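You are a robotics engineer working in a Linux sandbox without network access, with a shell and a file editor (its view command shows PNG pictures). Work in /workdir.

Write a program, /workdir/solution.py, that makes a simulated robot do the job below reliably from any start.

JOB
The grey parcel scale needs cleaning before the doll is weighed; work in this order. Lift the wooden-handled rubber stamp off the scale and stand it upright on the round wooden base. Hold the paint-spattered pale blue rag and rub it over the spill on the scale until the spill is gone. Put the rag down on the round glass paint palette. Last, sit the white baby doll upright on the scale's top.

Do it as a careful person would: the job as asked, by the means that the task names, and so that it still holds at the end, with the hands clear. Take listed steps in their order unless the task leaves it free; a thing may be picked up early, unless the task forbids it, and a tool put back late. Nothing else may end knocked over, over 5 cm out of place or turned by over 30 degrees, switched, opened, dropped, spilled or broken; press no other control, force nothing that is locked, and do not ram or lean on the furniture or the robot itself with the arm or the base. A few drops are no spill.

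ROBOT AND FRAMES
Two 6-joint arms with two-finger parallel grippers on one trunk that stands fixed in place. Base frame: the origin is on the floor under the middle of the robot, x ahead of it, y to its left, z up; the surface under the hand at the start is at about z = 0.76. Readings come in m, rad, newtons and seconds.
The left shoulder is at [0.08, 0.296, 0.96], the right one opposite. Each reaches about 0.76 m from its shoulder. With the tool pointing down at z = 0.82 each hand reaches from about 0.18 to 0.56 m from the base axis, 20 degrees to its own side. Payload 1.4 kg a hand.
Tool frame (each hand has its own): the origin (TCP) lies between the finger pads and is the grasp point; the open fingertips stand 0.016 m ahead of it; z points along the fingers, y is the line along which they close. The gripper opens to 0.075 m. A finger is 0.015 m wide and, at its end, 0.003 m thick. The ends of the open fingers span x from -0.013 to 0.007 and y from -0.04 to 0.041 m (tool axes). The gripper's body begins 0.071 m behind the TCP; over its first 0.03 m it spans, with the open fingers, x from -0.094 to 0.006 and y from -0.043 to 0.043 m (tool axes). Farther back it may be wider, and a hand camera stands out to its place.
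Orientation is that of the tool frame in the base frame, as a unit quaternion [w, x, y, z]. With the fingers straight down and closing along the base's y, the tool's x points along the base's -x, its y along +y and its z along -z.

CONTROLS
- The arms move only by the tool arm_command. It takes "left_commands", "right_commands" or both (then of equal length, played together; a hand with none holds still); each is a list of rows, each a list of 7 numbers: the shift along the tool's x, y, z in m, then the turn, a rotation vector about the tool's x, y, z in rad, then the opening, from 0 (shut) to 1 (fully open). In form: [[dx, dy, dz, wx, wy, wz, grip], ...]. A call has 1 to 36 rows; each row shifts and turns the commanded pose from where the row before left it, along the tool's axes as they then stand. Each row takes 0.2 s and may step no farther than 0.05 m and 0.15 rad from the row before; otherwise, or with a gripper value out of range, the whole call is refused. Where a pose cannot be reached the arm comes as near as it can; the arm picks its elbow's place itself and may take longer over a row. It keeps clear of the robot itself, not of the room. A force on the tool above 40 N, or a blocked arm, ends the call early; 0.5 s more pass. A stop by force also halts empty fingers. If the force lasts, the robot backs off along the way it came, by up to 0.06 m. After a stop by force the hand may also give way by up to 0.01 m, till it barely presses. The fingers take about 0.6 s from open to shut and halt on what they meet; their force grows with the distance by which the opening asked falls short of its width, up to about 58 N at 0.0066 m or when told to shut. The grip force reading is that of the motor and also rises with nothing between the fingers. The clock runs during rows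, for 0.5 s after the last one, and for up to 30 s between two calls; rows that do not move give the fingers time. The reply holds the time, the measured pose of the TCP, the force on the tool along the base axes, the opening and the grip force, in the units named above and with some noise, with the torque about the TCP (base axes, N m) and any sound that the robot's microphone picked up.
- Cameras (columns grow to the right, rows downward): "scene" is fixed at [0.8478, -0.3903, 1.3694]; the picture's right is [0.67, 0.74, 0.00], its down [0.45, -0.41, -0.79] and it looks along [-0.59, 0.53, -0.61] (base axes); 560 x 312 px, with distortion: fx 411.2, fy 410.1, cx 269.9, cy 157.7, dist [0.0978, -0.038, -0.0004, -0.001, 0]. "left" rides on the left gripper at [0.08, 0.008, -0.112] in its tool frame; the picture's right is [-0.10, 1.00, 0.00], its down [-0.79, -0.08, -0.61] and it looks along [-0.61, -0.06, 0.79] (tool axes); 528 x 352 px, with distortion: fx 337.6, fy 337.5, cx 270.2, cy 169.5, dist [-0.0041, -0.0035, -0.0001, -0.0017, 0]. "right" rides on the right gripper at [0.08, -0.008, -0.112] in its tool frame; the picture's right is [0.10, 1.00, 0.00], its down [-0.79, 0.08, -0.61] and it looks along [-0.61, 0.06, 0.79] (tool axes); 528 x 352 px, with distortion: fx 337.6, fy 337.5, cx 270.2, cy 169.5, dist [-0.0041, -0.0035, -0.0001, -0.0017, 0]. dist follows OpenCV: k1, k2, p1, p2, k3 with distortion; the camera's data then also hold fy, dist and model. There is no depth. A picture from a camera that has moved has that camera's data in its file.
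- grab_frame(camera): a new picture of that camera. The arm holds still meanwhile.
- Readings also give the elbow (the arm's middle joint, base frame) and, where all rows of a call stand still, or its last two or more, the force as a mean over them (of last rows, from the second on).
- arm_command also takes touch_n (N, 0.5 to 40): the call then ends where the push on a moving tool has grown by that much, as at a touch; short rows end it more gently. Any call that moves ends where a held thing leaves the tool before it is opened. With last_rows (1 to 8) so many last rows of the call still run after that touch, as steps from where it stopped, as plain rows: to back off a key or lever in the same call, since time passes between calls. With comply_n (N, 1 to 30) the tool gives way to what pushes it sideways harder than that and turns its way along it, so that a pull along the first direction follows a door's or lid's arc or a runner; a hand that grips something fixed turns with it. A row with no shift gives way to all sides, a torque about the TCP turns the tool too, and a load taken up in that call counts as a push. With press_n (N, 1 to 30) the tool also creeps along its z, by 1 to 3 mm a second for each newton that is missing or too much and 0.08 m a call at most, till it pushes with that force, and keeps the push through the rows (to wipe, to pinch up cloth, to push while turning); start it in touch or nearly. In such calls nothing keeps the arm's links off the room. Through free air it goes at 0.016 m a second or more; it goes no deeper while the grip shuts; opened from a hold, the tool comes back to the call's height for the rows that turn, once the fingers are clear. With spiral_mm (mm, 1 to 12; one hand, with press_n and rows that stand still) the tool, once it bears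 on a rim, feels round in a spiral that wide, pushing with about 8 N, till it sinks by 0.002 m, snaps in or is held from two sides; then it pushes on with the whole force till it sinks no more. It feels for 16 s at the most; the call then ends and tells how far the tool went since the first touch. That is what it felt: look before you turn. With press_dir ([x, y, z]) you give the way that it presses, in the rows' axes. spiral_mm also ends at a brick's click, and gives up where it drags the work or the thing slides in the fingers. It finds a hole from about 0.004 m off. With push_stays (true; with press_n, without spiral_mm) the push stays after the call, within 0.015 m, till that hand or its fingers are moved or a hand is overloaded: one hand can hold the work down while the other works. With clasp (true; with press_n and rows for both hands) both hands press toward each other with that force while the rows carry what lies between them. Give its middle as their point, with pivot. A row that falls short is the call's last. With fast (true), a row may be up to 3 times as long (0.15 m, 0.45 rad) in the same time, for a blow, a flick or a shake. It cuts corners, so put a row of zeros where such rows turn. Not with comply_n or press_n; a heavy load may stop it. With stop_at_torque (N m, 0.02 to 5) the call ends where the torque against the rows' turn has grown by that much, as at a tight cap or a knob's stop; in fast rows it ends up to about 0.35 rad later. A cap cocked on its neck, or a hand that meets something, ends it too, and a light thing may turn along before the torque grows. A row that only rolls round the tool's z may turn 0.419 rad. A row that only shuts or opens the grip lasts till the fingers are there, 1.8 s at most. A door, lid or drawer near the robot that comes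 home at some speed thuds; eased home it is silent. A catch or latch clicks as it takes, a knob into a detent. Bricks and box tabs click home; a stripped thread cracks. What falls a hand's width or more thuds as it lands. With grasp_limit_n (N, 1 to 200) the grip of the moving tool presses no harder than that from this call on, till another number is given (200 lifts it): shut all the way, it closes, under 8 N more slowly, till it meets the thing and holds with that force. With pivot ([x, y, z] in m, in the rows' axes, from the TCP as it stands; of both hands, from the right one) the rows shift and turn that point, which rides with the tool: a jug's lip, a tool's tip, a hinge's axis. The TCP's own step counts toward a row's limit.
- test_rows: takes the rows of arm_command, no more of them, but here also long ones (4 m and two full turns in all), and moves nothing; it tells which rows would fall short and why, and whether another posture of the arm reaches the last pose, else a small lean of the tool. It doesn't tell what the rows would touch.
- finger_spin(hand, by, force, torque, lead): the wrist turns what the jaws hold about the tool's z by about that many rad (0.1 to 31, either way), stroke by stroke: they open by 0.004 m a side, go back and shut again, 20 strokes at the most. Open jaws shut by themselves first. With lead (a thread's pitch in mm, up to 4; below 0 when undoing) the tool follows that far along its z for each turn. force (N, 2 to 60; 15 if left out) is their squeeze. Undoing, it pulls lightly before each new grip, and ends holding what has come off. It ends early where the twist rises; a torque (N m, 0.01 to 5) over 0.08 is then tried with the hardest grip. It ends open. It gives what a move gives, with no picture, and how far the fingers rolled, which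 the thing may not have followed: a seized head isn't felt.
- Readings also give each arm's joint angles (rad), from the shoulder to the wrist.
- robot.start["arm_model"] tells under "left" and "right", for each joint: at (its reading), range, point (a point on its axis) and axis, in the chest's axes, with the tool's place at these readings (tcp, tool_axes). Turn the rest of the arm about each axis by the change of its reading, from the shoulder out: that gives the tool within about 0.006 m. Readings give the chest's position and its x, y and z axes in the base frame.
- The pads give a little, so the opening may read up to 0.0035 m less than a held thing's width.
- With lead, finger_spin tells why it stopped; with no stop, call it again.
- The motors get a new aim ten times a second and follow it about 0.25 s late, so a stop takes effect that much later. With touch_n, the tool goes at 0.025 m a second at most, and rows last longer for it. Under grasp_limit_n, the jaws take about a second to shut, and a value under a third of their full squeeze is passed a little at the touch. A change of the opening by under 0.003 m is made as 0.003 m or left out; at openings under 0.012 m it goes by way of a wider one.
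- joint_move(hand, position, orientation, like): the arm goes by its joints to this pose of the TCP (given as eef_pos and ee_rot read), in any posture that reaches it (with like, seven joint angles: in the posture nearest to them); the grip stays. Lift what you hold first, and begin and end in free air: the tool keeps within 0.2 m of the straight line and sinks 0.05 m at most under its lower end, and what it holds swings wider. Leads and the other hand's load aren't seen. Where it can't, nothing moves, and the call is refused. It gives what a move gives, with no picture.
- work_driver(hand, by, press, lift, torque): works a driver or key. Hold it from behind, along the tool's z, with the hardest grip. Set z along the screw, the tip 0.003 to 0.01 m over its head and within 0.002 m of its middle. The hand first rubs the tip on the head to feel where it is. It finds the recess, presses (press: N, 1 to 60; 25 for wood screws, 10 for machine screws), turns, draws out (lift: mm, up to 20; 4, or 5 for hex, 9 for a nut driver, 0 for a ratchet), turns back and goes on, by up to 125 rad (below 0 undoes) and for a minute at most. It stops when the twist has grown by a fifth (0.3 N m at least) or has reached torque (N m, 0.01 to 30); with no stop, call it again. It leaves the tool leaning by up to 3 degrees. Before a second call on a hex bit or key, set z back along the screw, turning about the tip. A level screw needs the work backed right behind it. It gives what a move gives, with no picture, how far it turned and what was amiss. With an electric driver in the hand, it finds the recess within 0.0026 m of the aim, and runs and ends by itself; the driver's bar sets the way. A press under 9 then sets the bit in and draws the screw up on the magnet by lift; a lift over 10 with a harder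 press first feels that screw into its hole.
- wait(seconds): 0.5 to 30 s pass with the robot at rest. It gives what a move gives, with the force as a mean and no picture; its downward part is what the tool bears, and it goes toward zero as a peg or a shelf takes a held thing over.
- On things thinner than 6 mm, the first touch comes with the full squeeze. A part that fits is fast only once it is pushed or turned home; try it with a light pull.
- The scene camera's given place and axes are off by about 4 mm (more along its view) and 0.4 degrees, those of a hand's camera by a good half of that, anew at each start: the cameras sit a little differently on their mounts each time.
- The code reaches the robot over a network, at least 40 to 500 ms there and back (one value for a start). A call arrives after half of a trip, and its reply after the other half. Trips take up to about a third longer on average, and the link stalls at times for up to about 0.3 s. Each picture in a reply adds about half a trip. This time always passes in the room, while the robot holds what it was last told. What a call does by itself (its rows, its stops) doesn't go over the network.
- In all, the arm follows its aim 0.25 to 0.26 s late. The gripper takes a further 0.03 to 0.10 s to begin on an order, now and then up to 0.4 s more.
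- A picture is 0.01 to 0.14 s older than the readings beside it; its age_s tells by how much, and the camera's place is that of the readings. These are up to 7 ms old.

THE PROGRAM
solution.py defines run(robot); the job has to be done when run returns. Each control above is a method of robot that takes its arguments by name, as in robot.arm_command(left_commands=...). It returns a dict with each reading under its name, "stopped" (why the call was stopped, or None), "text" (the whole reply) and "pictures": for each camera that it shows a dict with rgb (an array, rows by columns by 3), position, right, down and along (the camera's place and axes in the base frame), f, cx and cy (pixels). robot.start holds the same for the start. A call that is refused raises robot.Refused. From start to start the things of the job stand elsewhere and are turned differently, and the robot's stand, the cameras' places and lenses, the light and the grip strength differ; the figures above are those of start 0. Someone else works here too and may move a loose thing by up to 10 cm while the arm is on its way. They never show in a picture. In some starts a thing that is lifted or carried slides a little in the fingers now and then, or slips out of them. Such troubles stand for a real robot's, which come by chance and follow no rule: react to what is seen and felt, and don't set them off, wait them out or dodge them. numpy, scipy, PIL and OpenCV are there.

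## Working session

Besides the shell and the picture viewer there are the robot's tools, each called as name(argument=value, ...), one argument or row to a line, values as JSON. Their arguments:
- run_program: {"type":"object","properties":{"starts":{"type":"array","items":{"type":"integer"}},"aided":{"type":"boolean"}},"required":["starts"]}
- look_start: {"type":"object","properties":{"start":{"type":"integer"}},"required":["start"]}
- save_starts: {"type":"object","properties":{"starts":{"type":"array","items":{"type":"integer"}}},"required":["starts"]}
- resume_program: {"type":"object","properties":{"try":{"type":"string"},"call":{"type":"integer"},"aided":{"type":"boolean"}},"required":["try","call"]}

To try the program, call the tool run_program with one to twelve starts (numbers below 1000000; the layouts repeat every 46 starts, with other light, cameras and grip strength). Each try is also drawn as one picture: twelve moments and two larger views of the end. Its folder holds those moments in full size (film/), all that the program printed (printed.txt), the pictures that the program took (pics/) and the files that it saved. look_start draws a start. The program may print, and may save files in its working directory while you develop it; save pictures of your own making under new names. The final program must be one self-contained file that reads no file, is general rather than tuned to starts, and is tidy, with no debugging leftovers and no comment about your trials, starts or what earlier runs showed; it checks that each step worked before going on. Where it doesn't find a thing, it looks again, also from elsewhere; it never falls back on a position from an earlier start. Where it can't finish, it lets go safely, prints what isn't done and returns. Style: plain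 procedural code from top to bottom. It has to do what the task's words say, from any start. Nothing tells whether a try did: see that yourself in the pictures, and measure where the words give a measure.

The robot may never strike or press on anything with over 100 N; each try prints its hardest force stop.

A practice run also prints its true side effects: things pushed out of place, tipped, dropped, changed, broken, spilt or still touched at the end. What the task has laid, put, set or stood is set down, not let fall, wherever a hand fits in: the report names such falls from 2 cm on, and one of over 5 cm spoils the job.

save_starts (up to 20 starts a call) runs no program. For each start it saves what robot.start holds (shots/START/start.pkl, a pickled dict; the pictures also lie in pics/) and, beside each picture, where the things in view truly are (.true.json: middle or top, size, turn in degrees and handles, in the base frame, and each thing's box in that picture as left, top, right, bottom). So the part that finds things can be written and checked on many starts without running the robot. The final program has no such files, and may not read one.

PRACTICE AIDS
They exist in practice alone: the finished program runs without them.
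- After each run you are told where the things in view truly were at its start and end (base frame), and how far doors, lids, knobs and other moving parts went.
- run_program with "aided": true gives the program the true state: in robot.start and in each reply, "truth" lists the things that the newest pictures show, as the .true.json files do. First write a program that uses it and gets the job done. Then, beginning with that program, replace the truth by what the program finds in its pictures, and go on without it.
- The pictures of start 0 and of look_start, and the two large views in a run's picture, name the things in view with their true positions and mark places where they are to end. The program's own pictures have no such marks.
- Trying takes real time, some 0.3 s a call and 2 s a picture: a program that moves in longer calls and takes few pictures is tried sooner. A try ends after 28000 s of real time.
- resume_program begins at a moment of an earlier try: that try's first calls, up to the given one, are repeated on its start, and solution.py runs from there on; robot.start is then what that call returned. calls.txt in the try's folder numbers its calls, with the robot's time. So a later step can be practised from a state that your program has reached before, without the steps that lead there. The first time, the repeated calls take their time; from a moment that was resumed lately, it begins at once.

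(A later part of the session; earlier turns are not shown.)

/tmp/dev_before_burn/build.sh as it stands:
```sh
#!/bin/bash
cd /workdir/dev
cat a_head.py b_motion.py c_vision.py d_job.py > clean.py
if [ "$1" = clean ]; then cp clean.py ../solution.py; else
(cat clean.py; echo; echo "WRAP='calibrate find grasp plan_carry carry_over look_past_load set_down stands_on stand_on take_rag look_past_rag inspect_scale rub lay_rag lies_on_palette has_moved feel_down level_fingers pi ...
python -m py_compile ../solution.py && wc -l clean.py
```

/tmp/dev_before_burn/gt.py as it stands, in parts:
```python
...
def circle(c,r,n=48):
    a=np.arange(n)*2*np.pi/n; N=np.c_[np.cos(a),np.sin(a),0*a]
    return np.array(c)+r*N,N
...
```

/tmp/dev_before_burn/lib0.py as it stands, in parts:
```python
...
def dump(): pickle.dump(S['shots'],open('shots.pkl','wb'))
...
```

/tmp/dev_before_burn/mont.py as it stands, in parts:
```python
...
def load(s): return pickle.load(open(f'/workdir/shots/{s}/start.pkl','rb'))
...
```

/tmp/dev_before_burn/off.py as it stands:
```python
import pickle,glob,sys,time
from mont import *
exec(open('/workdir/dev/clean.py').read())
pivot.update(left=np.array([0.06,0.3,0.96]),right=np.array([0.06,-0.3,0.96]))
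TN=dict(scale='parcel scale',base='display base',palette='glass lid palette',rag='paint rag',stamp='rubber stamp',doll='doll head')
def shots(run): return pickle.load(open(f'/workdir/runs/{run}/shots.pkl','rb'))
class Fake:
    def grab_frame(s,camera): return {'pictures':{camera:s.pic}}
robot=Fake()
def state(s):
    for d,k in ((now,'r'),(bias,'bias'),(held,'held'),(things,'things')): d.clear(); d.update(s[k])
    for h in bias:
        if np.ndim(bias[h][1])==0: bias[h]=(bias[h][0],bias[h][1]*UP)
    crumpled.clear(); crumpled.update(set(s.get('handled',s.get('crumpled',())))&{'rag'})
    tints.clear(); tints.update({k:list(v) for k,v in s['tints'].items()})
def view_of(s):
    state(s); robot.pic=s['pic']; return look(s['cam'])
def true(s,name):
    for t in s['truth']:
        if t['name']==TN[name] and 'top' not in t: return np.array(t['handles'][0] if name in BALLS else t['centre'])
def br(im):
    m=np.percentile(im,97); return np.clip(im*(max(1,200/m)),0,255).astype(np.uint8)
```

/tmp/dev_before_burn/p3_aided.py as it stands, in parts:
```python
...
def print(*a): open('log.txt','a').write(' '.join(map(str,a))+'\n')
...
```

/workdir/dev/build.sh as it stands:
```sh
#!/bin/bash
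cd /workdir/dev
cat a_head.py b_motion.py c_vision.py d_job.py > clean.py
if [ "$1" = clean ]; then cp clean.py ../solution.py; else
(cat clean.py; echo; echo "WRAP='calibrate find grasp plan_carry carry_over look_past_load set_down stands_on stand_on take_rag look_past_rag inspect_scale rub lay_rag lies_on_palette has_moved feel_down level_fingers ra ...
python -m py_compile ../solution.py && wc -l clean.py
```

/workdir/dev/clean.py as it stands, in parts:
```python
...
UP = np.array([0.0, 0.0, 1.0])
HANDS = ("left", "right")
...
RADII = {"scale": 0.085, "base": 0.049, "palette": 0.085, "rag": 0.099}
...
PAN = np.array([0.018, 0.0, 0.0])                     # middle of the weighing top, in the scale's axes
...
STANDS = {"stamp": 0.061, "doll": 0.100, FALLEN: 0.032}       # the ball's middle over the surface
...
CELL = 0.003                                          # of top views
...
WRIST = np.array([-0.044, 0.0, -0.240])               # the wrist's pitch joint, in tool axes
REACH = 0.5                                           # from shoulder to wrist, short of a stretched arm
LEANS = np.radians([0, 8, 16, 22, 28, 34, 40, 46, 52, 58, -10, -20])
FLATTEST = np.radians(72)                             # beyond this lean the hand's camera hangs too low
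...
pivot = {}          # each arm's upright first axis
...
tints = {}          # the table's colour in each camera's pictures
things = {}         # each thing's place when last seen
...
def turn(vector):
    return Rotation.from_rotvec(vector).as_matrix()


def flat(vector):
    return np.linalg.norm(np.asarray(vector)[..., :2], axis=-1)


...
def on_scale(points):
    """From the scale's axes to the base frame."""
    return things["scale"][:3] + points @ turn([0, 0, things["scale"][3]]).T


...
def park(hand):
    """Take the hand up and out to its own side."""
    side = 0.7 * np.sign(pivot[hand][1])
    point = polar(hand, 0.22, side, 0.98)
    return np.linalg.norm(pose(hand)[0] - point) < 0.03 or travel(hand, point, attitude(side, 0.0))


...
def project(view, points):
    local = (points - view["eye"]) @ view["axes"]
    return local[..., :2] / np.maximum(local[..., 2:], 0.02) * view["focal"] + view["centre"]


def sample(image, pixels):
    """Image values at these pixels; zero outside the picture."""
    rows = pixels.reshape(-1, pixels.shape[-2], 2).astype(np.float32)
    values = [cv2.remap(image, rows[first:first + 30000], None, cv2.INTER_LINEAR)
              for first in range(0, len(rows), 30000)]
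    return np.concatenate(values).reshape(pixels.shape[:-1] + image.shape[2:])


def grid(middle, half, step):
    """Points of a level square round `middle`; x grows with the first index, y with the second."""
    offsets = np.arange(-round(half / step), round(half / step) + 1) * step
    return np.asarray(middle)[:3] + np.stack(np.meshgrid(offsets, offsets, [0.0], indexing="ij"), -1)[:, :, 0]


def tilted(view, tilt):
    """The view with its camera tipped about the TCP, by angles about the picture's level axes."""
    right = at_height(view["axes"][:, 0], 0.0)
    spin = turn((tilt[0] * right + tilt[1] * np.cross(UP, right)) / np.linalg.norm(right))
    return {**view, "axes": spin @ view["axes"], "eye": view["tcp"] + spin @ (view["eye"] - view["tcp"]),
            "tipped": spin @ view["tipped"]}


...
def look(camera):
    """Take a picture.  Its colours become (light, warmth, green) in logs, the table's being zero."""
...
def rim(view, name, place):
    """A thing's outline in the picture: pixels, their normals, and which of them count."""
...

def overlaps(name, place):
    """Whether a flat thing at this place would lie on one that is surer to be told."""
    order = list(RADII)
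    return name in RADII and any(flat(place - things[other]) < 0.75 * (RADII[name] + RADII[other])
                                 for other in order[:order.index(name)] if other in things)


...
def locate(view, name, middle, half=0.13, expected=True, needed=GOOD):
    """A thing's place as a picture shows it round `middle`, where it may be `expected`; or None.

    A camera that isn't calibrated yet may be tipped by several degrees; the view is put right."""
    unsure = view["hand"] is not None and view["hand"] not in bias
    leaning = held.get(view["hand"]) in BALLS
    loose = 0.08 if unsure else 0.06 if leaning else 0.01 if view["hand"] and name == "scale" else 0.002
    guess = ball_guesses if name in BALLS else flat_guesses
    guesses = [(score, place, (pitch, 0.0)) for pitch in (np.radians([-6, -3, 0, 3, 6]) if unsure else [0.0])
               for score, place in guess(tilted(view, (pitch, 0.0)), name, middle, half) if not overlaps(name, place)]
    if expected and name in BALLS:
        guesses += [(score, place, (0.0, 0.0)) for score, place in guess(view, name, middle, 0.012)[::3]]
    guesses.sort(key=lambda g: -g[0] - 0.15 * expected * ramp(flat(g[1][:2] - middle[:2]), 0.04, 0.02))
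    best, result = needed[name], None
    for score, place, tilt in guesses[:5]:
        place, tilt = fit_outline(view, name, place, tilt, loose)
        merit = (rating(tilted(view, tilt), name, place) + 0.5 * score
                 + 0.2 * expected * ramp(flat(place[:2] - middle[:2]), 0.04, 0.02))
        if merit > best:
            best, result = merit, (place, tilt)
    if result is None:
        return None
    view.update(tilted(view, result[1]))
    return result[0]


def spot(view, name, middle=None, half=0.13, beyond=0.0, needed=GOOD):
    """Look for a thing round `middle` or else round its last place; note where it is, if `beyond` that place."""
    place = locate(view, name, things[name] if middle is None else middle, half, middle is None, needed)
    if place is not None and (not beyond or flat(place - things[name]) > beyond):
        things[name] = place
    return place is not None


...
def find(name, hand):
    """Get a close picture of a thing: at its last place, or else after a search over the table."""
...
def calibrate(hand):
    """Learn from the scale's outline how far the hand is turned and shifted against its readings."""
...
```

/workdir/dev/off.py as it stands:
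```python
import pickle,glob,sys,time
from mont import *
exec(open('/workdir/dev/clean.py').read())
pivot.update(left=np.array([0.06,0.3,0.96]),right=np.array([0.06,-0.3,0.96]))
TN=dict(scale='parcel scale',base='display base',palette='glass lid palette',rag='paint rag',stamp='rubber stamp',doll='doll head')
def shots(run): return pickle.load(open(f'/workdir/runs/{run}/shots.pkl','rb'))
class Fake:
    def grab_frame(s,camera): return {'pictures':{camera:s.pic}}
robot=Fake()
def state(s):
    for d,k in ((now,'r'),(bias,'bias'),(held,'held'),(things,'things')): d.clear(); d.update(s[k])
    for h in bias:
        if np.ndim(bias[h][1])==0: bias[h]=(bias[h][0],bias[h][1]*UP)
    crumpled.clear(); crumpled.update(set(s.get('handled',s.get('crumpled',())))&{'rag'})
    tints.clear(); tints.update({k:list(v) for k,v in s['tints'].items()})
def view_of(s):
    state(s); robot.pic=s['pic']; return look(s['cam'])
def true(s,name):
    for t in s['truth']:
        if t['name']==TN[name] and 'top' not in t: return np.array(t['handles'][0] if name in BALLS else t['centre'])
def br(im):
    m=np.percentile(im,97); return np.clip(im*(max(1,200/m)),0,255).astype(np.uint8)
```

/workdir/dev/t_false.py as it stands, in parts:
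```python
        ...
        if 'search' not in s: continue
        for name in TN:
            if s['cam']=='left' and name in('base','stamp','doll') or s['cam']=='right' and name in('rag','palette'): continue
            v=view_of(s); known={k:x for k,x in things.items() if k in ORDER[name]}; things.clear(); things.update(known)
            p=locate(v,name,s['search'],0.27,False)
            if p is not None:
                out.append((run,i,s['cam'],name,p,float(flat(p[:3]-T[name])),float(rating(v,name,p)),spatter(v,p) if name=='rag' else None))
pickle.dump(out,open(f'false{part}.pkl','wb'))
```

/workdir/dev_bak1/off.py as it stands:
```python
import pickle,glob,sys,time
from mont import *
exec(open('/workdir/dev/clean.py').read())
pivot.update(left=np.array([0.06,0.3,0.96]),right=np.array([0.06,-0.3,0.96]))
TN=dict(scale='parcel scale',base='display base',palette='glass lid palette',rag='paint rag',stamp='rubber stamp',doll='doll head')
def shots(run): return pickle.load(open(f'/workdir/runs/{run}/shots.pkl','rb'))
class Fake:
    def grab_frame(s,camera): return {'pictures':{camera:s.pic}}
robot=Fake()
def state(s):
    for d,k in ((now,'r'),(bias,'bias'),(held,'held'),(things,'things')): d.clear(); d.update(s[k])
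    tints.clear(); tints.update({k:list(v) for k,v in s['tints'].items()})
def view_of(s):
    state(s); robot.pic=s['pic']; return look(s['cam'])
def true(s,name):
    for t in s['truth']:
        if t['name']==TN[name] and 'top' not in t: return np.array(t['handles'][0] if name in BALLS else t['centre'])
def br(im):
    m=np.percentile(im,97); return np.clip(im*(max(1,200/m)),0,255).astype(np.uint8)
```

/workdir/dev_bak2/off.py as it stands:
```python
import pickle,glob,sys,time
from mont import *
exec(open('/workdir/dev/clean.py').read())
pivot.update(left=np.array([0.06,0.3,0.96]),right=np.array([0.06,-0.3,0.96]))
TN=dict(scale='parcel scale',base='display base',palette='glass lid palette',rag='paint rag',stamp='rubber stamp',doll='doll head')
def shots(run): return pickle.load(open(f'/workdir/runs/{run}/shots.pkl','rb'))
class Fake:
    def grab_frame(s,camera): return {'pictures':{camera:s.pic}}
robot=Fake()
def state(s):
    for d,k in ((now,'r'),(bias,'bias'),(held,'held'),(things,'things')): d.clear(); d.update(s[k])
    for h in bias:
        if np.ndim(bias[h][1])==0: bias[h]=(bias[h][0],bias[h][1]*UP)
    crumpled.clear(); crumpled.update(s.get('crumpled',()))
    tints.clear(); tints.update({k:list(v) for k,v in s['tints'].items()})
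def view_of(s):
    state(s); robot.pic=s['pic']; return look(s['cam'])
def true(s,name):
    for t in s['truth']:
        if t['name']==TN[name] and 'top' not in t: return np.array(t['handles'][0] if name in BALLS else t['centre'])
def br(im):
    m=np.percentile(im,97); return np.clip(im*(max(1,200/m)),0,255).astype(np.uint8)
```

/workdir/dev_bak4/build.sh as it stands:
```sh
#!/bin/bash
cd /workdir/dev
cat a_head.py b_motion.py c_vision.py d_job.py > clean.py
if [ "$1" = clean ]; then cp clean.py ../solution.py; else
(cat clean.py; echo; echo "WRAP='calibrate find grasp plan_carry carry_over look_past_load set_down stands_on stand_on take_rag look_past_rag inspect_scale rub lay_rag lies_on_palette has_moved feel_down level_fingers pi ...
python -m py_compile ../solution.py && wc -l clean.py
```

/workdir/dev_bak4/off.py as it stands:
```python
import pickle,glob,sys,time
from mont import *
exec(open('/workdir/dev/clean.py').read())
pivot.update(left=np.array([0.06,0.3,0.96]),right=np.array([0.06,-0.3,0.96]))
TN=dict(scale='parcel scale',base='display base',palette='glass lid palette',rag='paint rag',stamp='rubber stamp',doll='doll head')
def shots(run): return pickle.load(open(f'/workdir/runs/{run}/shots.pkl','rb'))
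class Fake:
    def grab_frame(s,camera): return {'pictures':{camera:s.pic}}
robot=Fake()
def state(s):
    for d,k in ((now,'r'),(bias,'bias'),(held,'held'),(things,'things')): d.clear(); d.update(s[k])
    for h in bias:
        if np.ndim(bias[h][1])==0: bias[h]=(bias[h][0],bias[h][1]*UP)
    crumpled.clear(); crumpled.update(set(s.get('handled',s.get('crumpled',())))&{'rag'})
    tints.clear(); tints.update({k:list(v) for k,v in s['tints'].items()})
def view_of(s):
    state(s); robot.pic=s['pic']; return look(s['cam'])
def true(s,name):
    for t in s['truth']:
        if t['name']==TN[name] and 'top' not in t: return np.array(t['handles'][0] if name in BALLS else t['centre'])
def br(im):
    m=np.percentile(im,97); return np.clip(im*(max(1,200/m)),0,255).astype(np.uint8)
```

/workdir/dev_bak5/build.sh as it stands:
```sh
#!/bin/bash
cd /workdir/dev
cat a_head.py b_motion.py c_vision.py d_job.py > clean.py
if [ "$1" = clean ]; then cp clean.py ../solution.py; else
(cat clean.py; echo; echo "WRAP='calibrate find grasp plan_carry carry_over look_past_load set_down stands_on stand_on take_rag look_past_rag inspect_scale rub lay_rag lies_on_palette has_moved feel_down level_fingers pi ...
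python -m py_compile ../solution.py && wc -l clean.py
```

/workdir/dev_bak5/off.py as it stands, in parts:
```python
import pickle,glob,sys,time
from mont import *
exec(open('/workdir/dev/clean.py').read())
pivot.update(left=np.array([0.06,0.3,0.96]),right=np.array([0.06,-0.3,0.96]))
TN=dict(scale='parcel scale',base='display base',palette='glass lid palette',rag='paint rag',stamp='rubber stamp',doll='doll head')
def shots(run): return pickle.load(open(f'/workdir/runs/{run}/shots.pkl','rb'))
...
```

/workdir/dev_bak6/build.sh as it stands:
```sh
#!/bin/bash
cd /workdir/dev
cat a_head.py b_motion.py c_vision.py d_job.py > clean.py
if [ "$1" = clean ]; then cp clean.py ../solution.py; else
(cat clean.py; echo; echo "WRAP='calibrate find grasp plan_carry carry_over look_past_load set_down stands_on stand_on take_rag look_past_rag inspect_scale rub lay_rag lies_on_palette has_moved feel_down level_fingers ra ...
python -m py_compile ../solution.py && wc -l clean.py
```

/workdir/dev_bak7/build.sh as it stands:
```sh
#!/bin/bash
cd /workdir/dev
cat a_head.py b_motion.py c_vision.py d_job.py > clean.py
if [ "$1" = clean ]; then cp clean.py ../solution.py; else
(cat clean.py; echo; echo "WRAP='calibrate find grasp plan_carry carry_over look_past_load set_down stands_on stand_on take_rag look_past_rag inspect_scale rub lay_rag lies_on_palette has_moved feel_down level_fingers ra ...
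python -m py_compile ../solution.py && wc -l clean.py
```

```bash
cd /workdir/dev; cat > v_false.py <<'E'
from off import *
D=pickle.load(open('false0.pkl','rb'))+pickle.load(open('false1.pkl','rb'))
T=[]; C={}
for d in D:
    if d[5]<0.05: continue
    S=C.setdefault(d[0],None) or shots(d[0]); C[d[0]]=S
    s=S[d[1]]; v=view_of(s); im=br(s['pic']['rgb'])[...,::-1].copy()
    for u in rim(v,d[3],d[4])[0]:
        if abs(u).max()<2000: cv2.circle(im,tuple(np.round(u).astype(int).tolist()),2,(0,255,0),-1)
    im=cv2.resize(im,(352,235)); cv2.putText(im,f'{d[0][-4:]} #{d[1]} {d[3]}',(3,14),0,0.5,(0,255,255),2); T.append(im)
while len(T)%4: T.append(T[0]*0)
cv2.imwrite('m3.png',np.vstack([np.hstack(T[i:i+4]) for i in range(0,len(T),4)]))
E
python v_false.py
```

```text
(no output)
```

View /workdir/dev/m3.png

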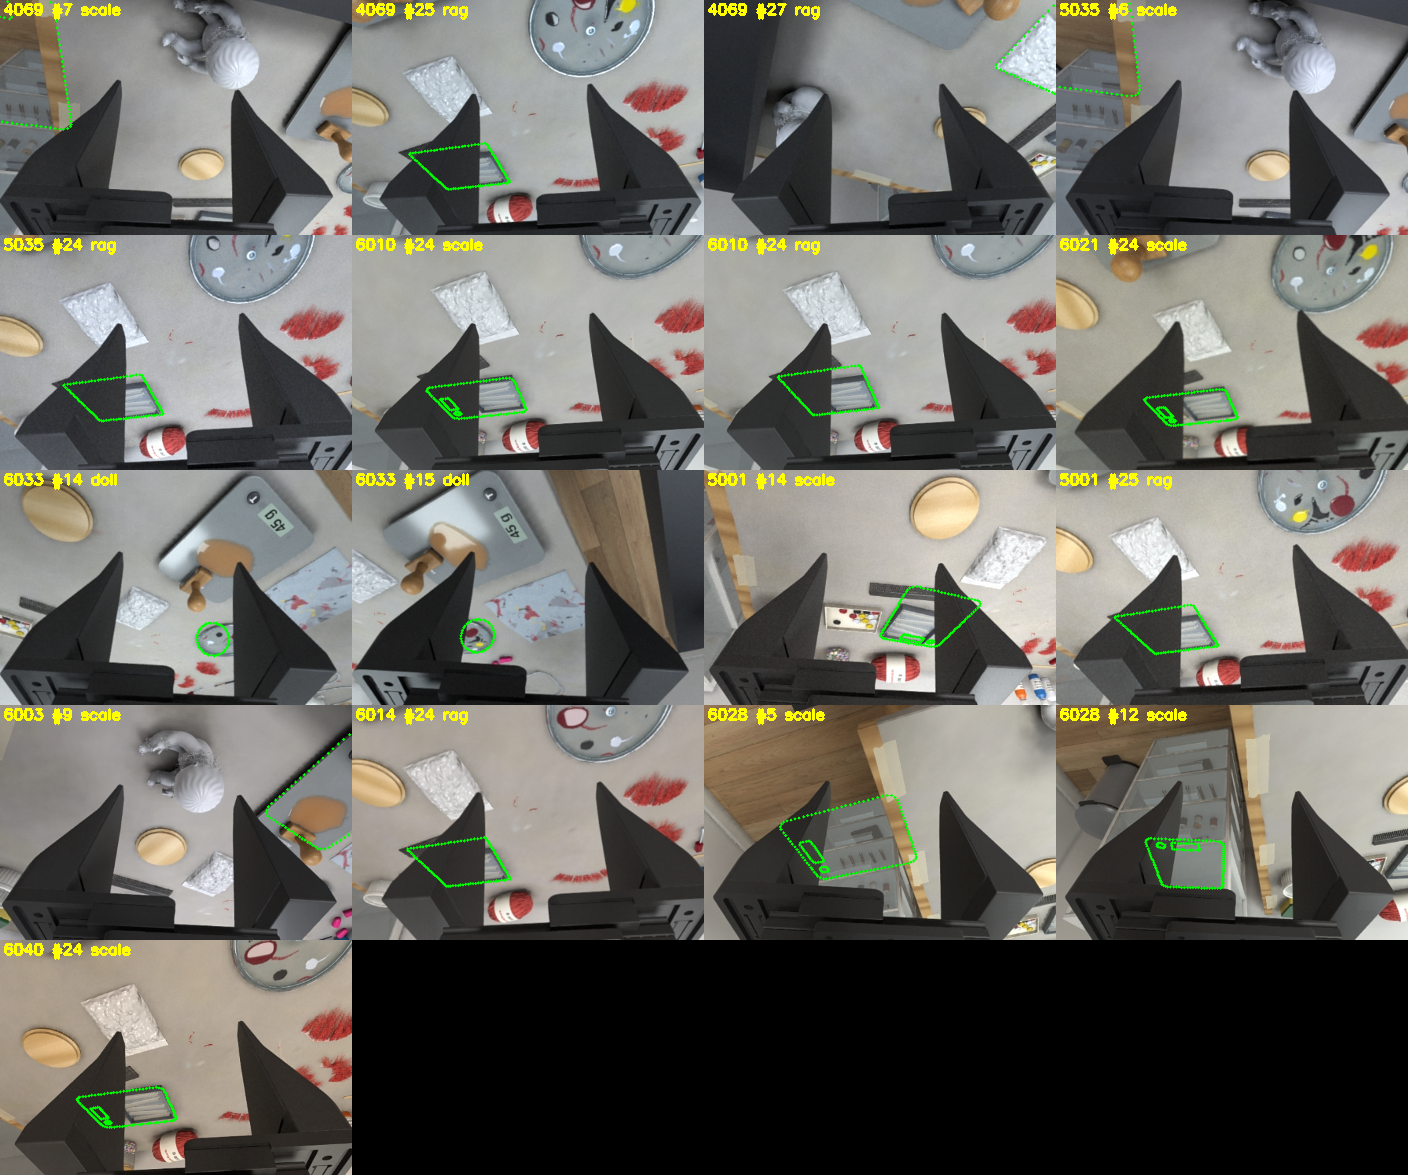

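```bash
cd /workdir/dev; cp clean.py old_clean.py; python - <<'E'
s=open('c_vision.py').read()
old='''def overlaps(name, place):
    """Whether a flat thing at this place would lie on one that is surer to be told."""
    order = list(RADII)
    return name in RADII and any(flat(place - things[other]) < 0.75 * (RADII[name] + RADII[other])
                                 for other in order[:order.index(name)] if other in things)
'''
new='''def misplaced(name, place):
    """Whether a thing at this place would be out of reach, or lie on a flat one that is surer to be told."""
    if all(flat(place[:3] - pivot[hand]) > FARTHEST for hand in HANDS):
        return True
    order = list(RADII)
    return name in RADII and any(flat(place - things[other]) < 0.75 * (RADII[name] + RADII[other])
                                 for other in order[:order.index(name)] if other in things)


def spattered(view, place):
    """Whether red paint shows within the rag's outline at this place, as it doesn't on other pale squares."""
    pixels = project(view, place[:3] + grid(np.zeros(3), RADII["rag"] - 0.01, CELL) @ turn([0, 0, place[3]]).T)
    clear = sample(view["clear"], pixels) > 0.9
    return (sample(view["colour"], pixels)[clear, 2] < -0.15).sum() > 0.008 * clear.sum()
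'''
assert old in s; s=s.replace(old,new)
old='''               for score, place in guess(tilted(view, (pitch, 0.0)), name, middle, half) if not overlaps(name, place)]'''
new='''               for score, place in guess(tilted(view, (pitch, 0.0)), name, middle, half) if not misplaced(name, place)]'''
assert old in s; s=s.replace(old,new)
old='''        if merit > best:
'''
new='''        if merit > best and (name != "rag" or spattered(tilted(view, tilt), place)):
'''
assert old in s; s=s.replace(old,new)
open('c_vision.py','w').write(s)
s=open('a_head.py').read()
old='''REACH = 0.5                                           # from shoulder to wrist, short of a stretched arm
'''
new=old+'''FARTHEST = 0.7                                        # from an arm's first axis to a thing that it can work on
'''
assert old in s; open('a_head.py','w').write(s.replace(old,new))
E
cat a_head.py b_motion.py c_vision.py d_job.py > clean.py; grep -n overlaps clean.py; awk 'length>120' clean.py
cat > t_first.py <<'E'
# first scene picture and every rag look of the logged aided runs: old against new code
import sys,pickle,glob,numpy as np,importlib.util,collections
def load(f):
    sp=importlib.util.spec_from_file_location(f[:-3],f); m=importlib.util.module_from_spec(sp); sp.loader.exec_module(m)
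    m.pivot.update(left=np.array([0.06,0.3,0.96]),right=np.array([0.06,-0.3,0.96])); return m
M=[load('old_clean.py'),load('clean.py')]
TN=dict(scale='parcel scale',base='display base',palette='glass lid palette',rag='paint rag',doll='doll head')
def true(s,name):
    for t in s['truth']:
        if t['name']==TN[name] and 'top' not in t: return np.array(t['handles'][0] if name=='doll' else t['centre'])
def view(m,s):
    for d,k in ((m.now,'r'),(m.bias,'bias'),(m.held,'held'),(m.things,'things')): d.clear(); d.update(s[k])
    m.tints.clear(); m.tints.update({k:list(v) for k,v in s['tints'].items()}); m.grab=lambda c:s['pic']; return m.look(s['cam'])
st=collections.Counter()
files=[f for f in sorted(glob.glob('/workdir/runs/*/shots.pkl')) if int(f.split('/')[-2][:3]) in (24,25,29,33,35,45,50,51,55,56)]
for f in files[int(sys.argv[1])::2]:
    S=pickle.load(open(f,'rb')); run=f.split('/')[-2]
    if not S or not S[0]['truth']: continue
    T={n:next((true(s,n) for s in S if true(s,n) is not None),None) for n in TN}
    res=[]
    for k,m in enumerate(M):
        v=view(m,S[0]); m.things.clear(); r={}
        for n in TN:
            ok=m.spot(v,n,np.array([0.42,0.05,0.76]),0.42); r[n]='none' if not ok else 'ok' if T[n] is None or m.flat(m.things[n][:3]-T[n])<0.04 else 'FALSE'
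            st['first',n,k,r[n]]+=1
            if r[n]=='FALSE' and k: print(run,'first',n,np.round(m.things[n],2),flush=True)
        res.append(r)
    if res[0]!=res[1]: print(run,'first differs',{n:(res[0][n],res[1][n]) for n in TN if res[0][n]!=res[1][n]},flush=True)
    for i,s in enumerate(S):
        if 'take_rag' in s['tag'] and not s['held'] and not s['crumpled'] and 'rag' in s['things'] and M[0].flat(s['things']['rag'][:3]-T['rag'])<0.05:
            r=[]
            for k,m in enumerate(M):
                v=view(m,s); p=m.locate(v,'rag',m.things['rag'],needed=m.FAIR if s['cam']=='scene' else m.GOOD)
                r.append('none' if p is None else 'ok' if m.flat(p[:3]-T['rag'])<0.03 else 'FALSE'); st['rag',s['cam'],k,r[-1]]+=1
            if r[0]!=r[1]: print(run,i,s['cam'],r,flush=True)
pickle.dump(st,open(f'first{sys.argv[1]}.pkl','wb'))
E
export OMP_NUM_THREADS=1 OPENBLAS_NUM_THREADS=1; (timeout 560 python t_first.py 0 > o0.txt 2>&1 &) ; timeout 560 python t_first.py 1 > o1.txt 2>&1; sleep 12; cat o0.txt o1.txt; python - <<'E'
import pickle
st=pickle.load(open('first0.pkl','rb'))+pickle.load(open('first1.pkl','rb'))
for key in sorted({k[:2] for k in st}): print(key,[{r:st[(*key,v,r)] for r in('ok','none','FALSE')} for v in (0,1)])
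E
```

```text
056_start4069 first differs {'rag': ('FALSE', 'none')}
('first', 'base') [{'ok': 57, 'none': 2, 'FALSE': 0}, {'ok': 57, 'none': 2, 'FALSE': 0}]
('first', 'doll') [{'ok': 57, 'none': 2, 'FALSE': 0}, {'ok': 57, 'none': 2, 'FALSE': 0}]
('first', 'palette') [{'ok': 58, 'none': 1, 'FALSE': 0}, {'ok': 58, 'none': 1, 'FALSE': 0}]
('first', 'rag') [{'ok': 55, 'none': 3, 'FALSE': 1}, {'ok': 55, 'none': 4, 'FALSE': 0}]
('first', 'scale') [{'ok': 54, 'none': 5, 'FALSE': 0}, {'ok': 54, 'none': 5, 'FALSE': 0}]
('rag', 'left') [{'ok': 56, 'none': 0, 'FALSE': 0}, {'ok': 56, 'none': 0, 'FALSE': 0}]
('rag', 'scene') [{'ok': 26, 'none': 2, 'FALSE': 0}, {'ok': 26, 'none': 2, 'FALSE': 0}]
```

```bash
cd /workdir/dev; python - <<'E'
s=open('t_false.py').read()
s=s.replace("        for name in TN:\n","        for name in list(TN)+['scale0']:\n            raw=name=='scale0'; name=name.rstrip('0')\n            if name in('palette','base','stamp') or (raw and s['cam']=='right'): continue\n")
s=s.replace("v=view_of(s); known","v=view_of(dict(s,bias={}) if raw else s); known").replace("out.append((run,i,s['cam'],name,","out.append((run,i,s['cam']+'-raw'*raw,name,")
open('t_false2.py','w').write(s)
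E
export OMP_NUM_THREADS=1 OPENBLAS_NUM_THREADS=1; rm false?.pkl; (timeout 570 python t_false2.py 0 > o0.txt 2>&1 &) ; timeout 570 python t_false2.py 1 > o1.txt 2>&1; for i in $(seq 20); do [ -f false0.pkl ] && break; sleep 2; done; cat o0.txt o1.txt; python - <<'E'
import pickle,numpy as np
D=pickle.load(open('false0.pkl','rb'))+pickle.load(open('false1.pkl','rb'))
for key in sorted({(d[3],d[2]) for d in D}):
    R=[d for d in D if (d[3],d[2])==key]; good=[d for d in R if d[5]<0.05]; bad=[d for d in R if d[5]>=0.05]
    print(key,'true',len(good),'false',len(bad), 'runs with true',len({d[0] for d in good}))
    for d in bad: print('   ',d[0],d[1],np.round(d[4],2),'off',round(d[5],2),'r',round(d[6],2))
E
```

```text
('doll', 'right') true 25 false 2 runs with true 10
    056_start6033 14 [ 0.54  0.13  0.87 -0.  ] off 0.42 r 0.64
    056_start6033 15 [ 0.47  0.2   0.87 -0.  ] off 0.46 r 0.71
('rag', 'left') true 48 false 0 runs with true 10
('scale', 'left') true 48 false 0 runs with true 10
('scale', 'left-raw') true 50 false 0 runs with true 10
('scale', 'right') true 35 false 4 runs with true 10
    056_start4069 7 [ 0.32 -0.52  0.78  0.02] off 0.59 r 0.63
    056_start5035 6 [ 0.26 -0.5   0.78  0.04] off 0.57 r 0.62
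    056_start6003 9 [ 0.22  0.11  0.78 -0.  ] off 0.06 r 0.57
    056_start6028 5 [ 0.4  -0.49  0.78  1.59] off 0.61 r 0.61
```

```bash
cd /workdir/dev; cat > f_blind.py <<'E'

def prepare():
    for hand in HANDS:
        park(hand)
    look("scene")
    if not (calibrate("left") and find("palette", "left") and park("left") and calibrate("right")):
        return False
    things["stamp"] = np.append(on_scale(PAN) + STANDS["stamp"] * UP, 0.0)
    things["doll"] = np.array([things["palette"][0] - 0.10, things["palette"][1] - 0.17, 0.87, 0.0])
    things["rag"] = np.array([things["scale"][0] + 0.28, things["scale"][1] - 0.01, 0.762, 0.0])
    return bool(find("doll", "right"))
E
./build.sh f_blind.py
```

```text
1209 clean.py
```

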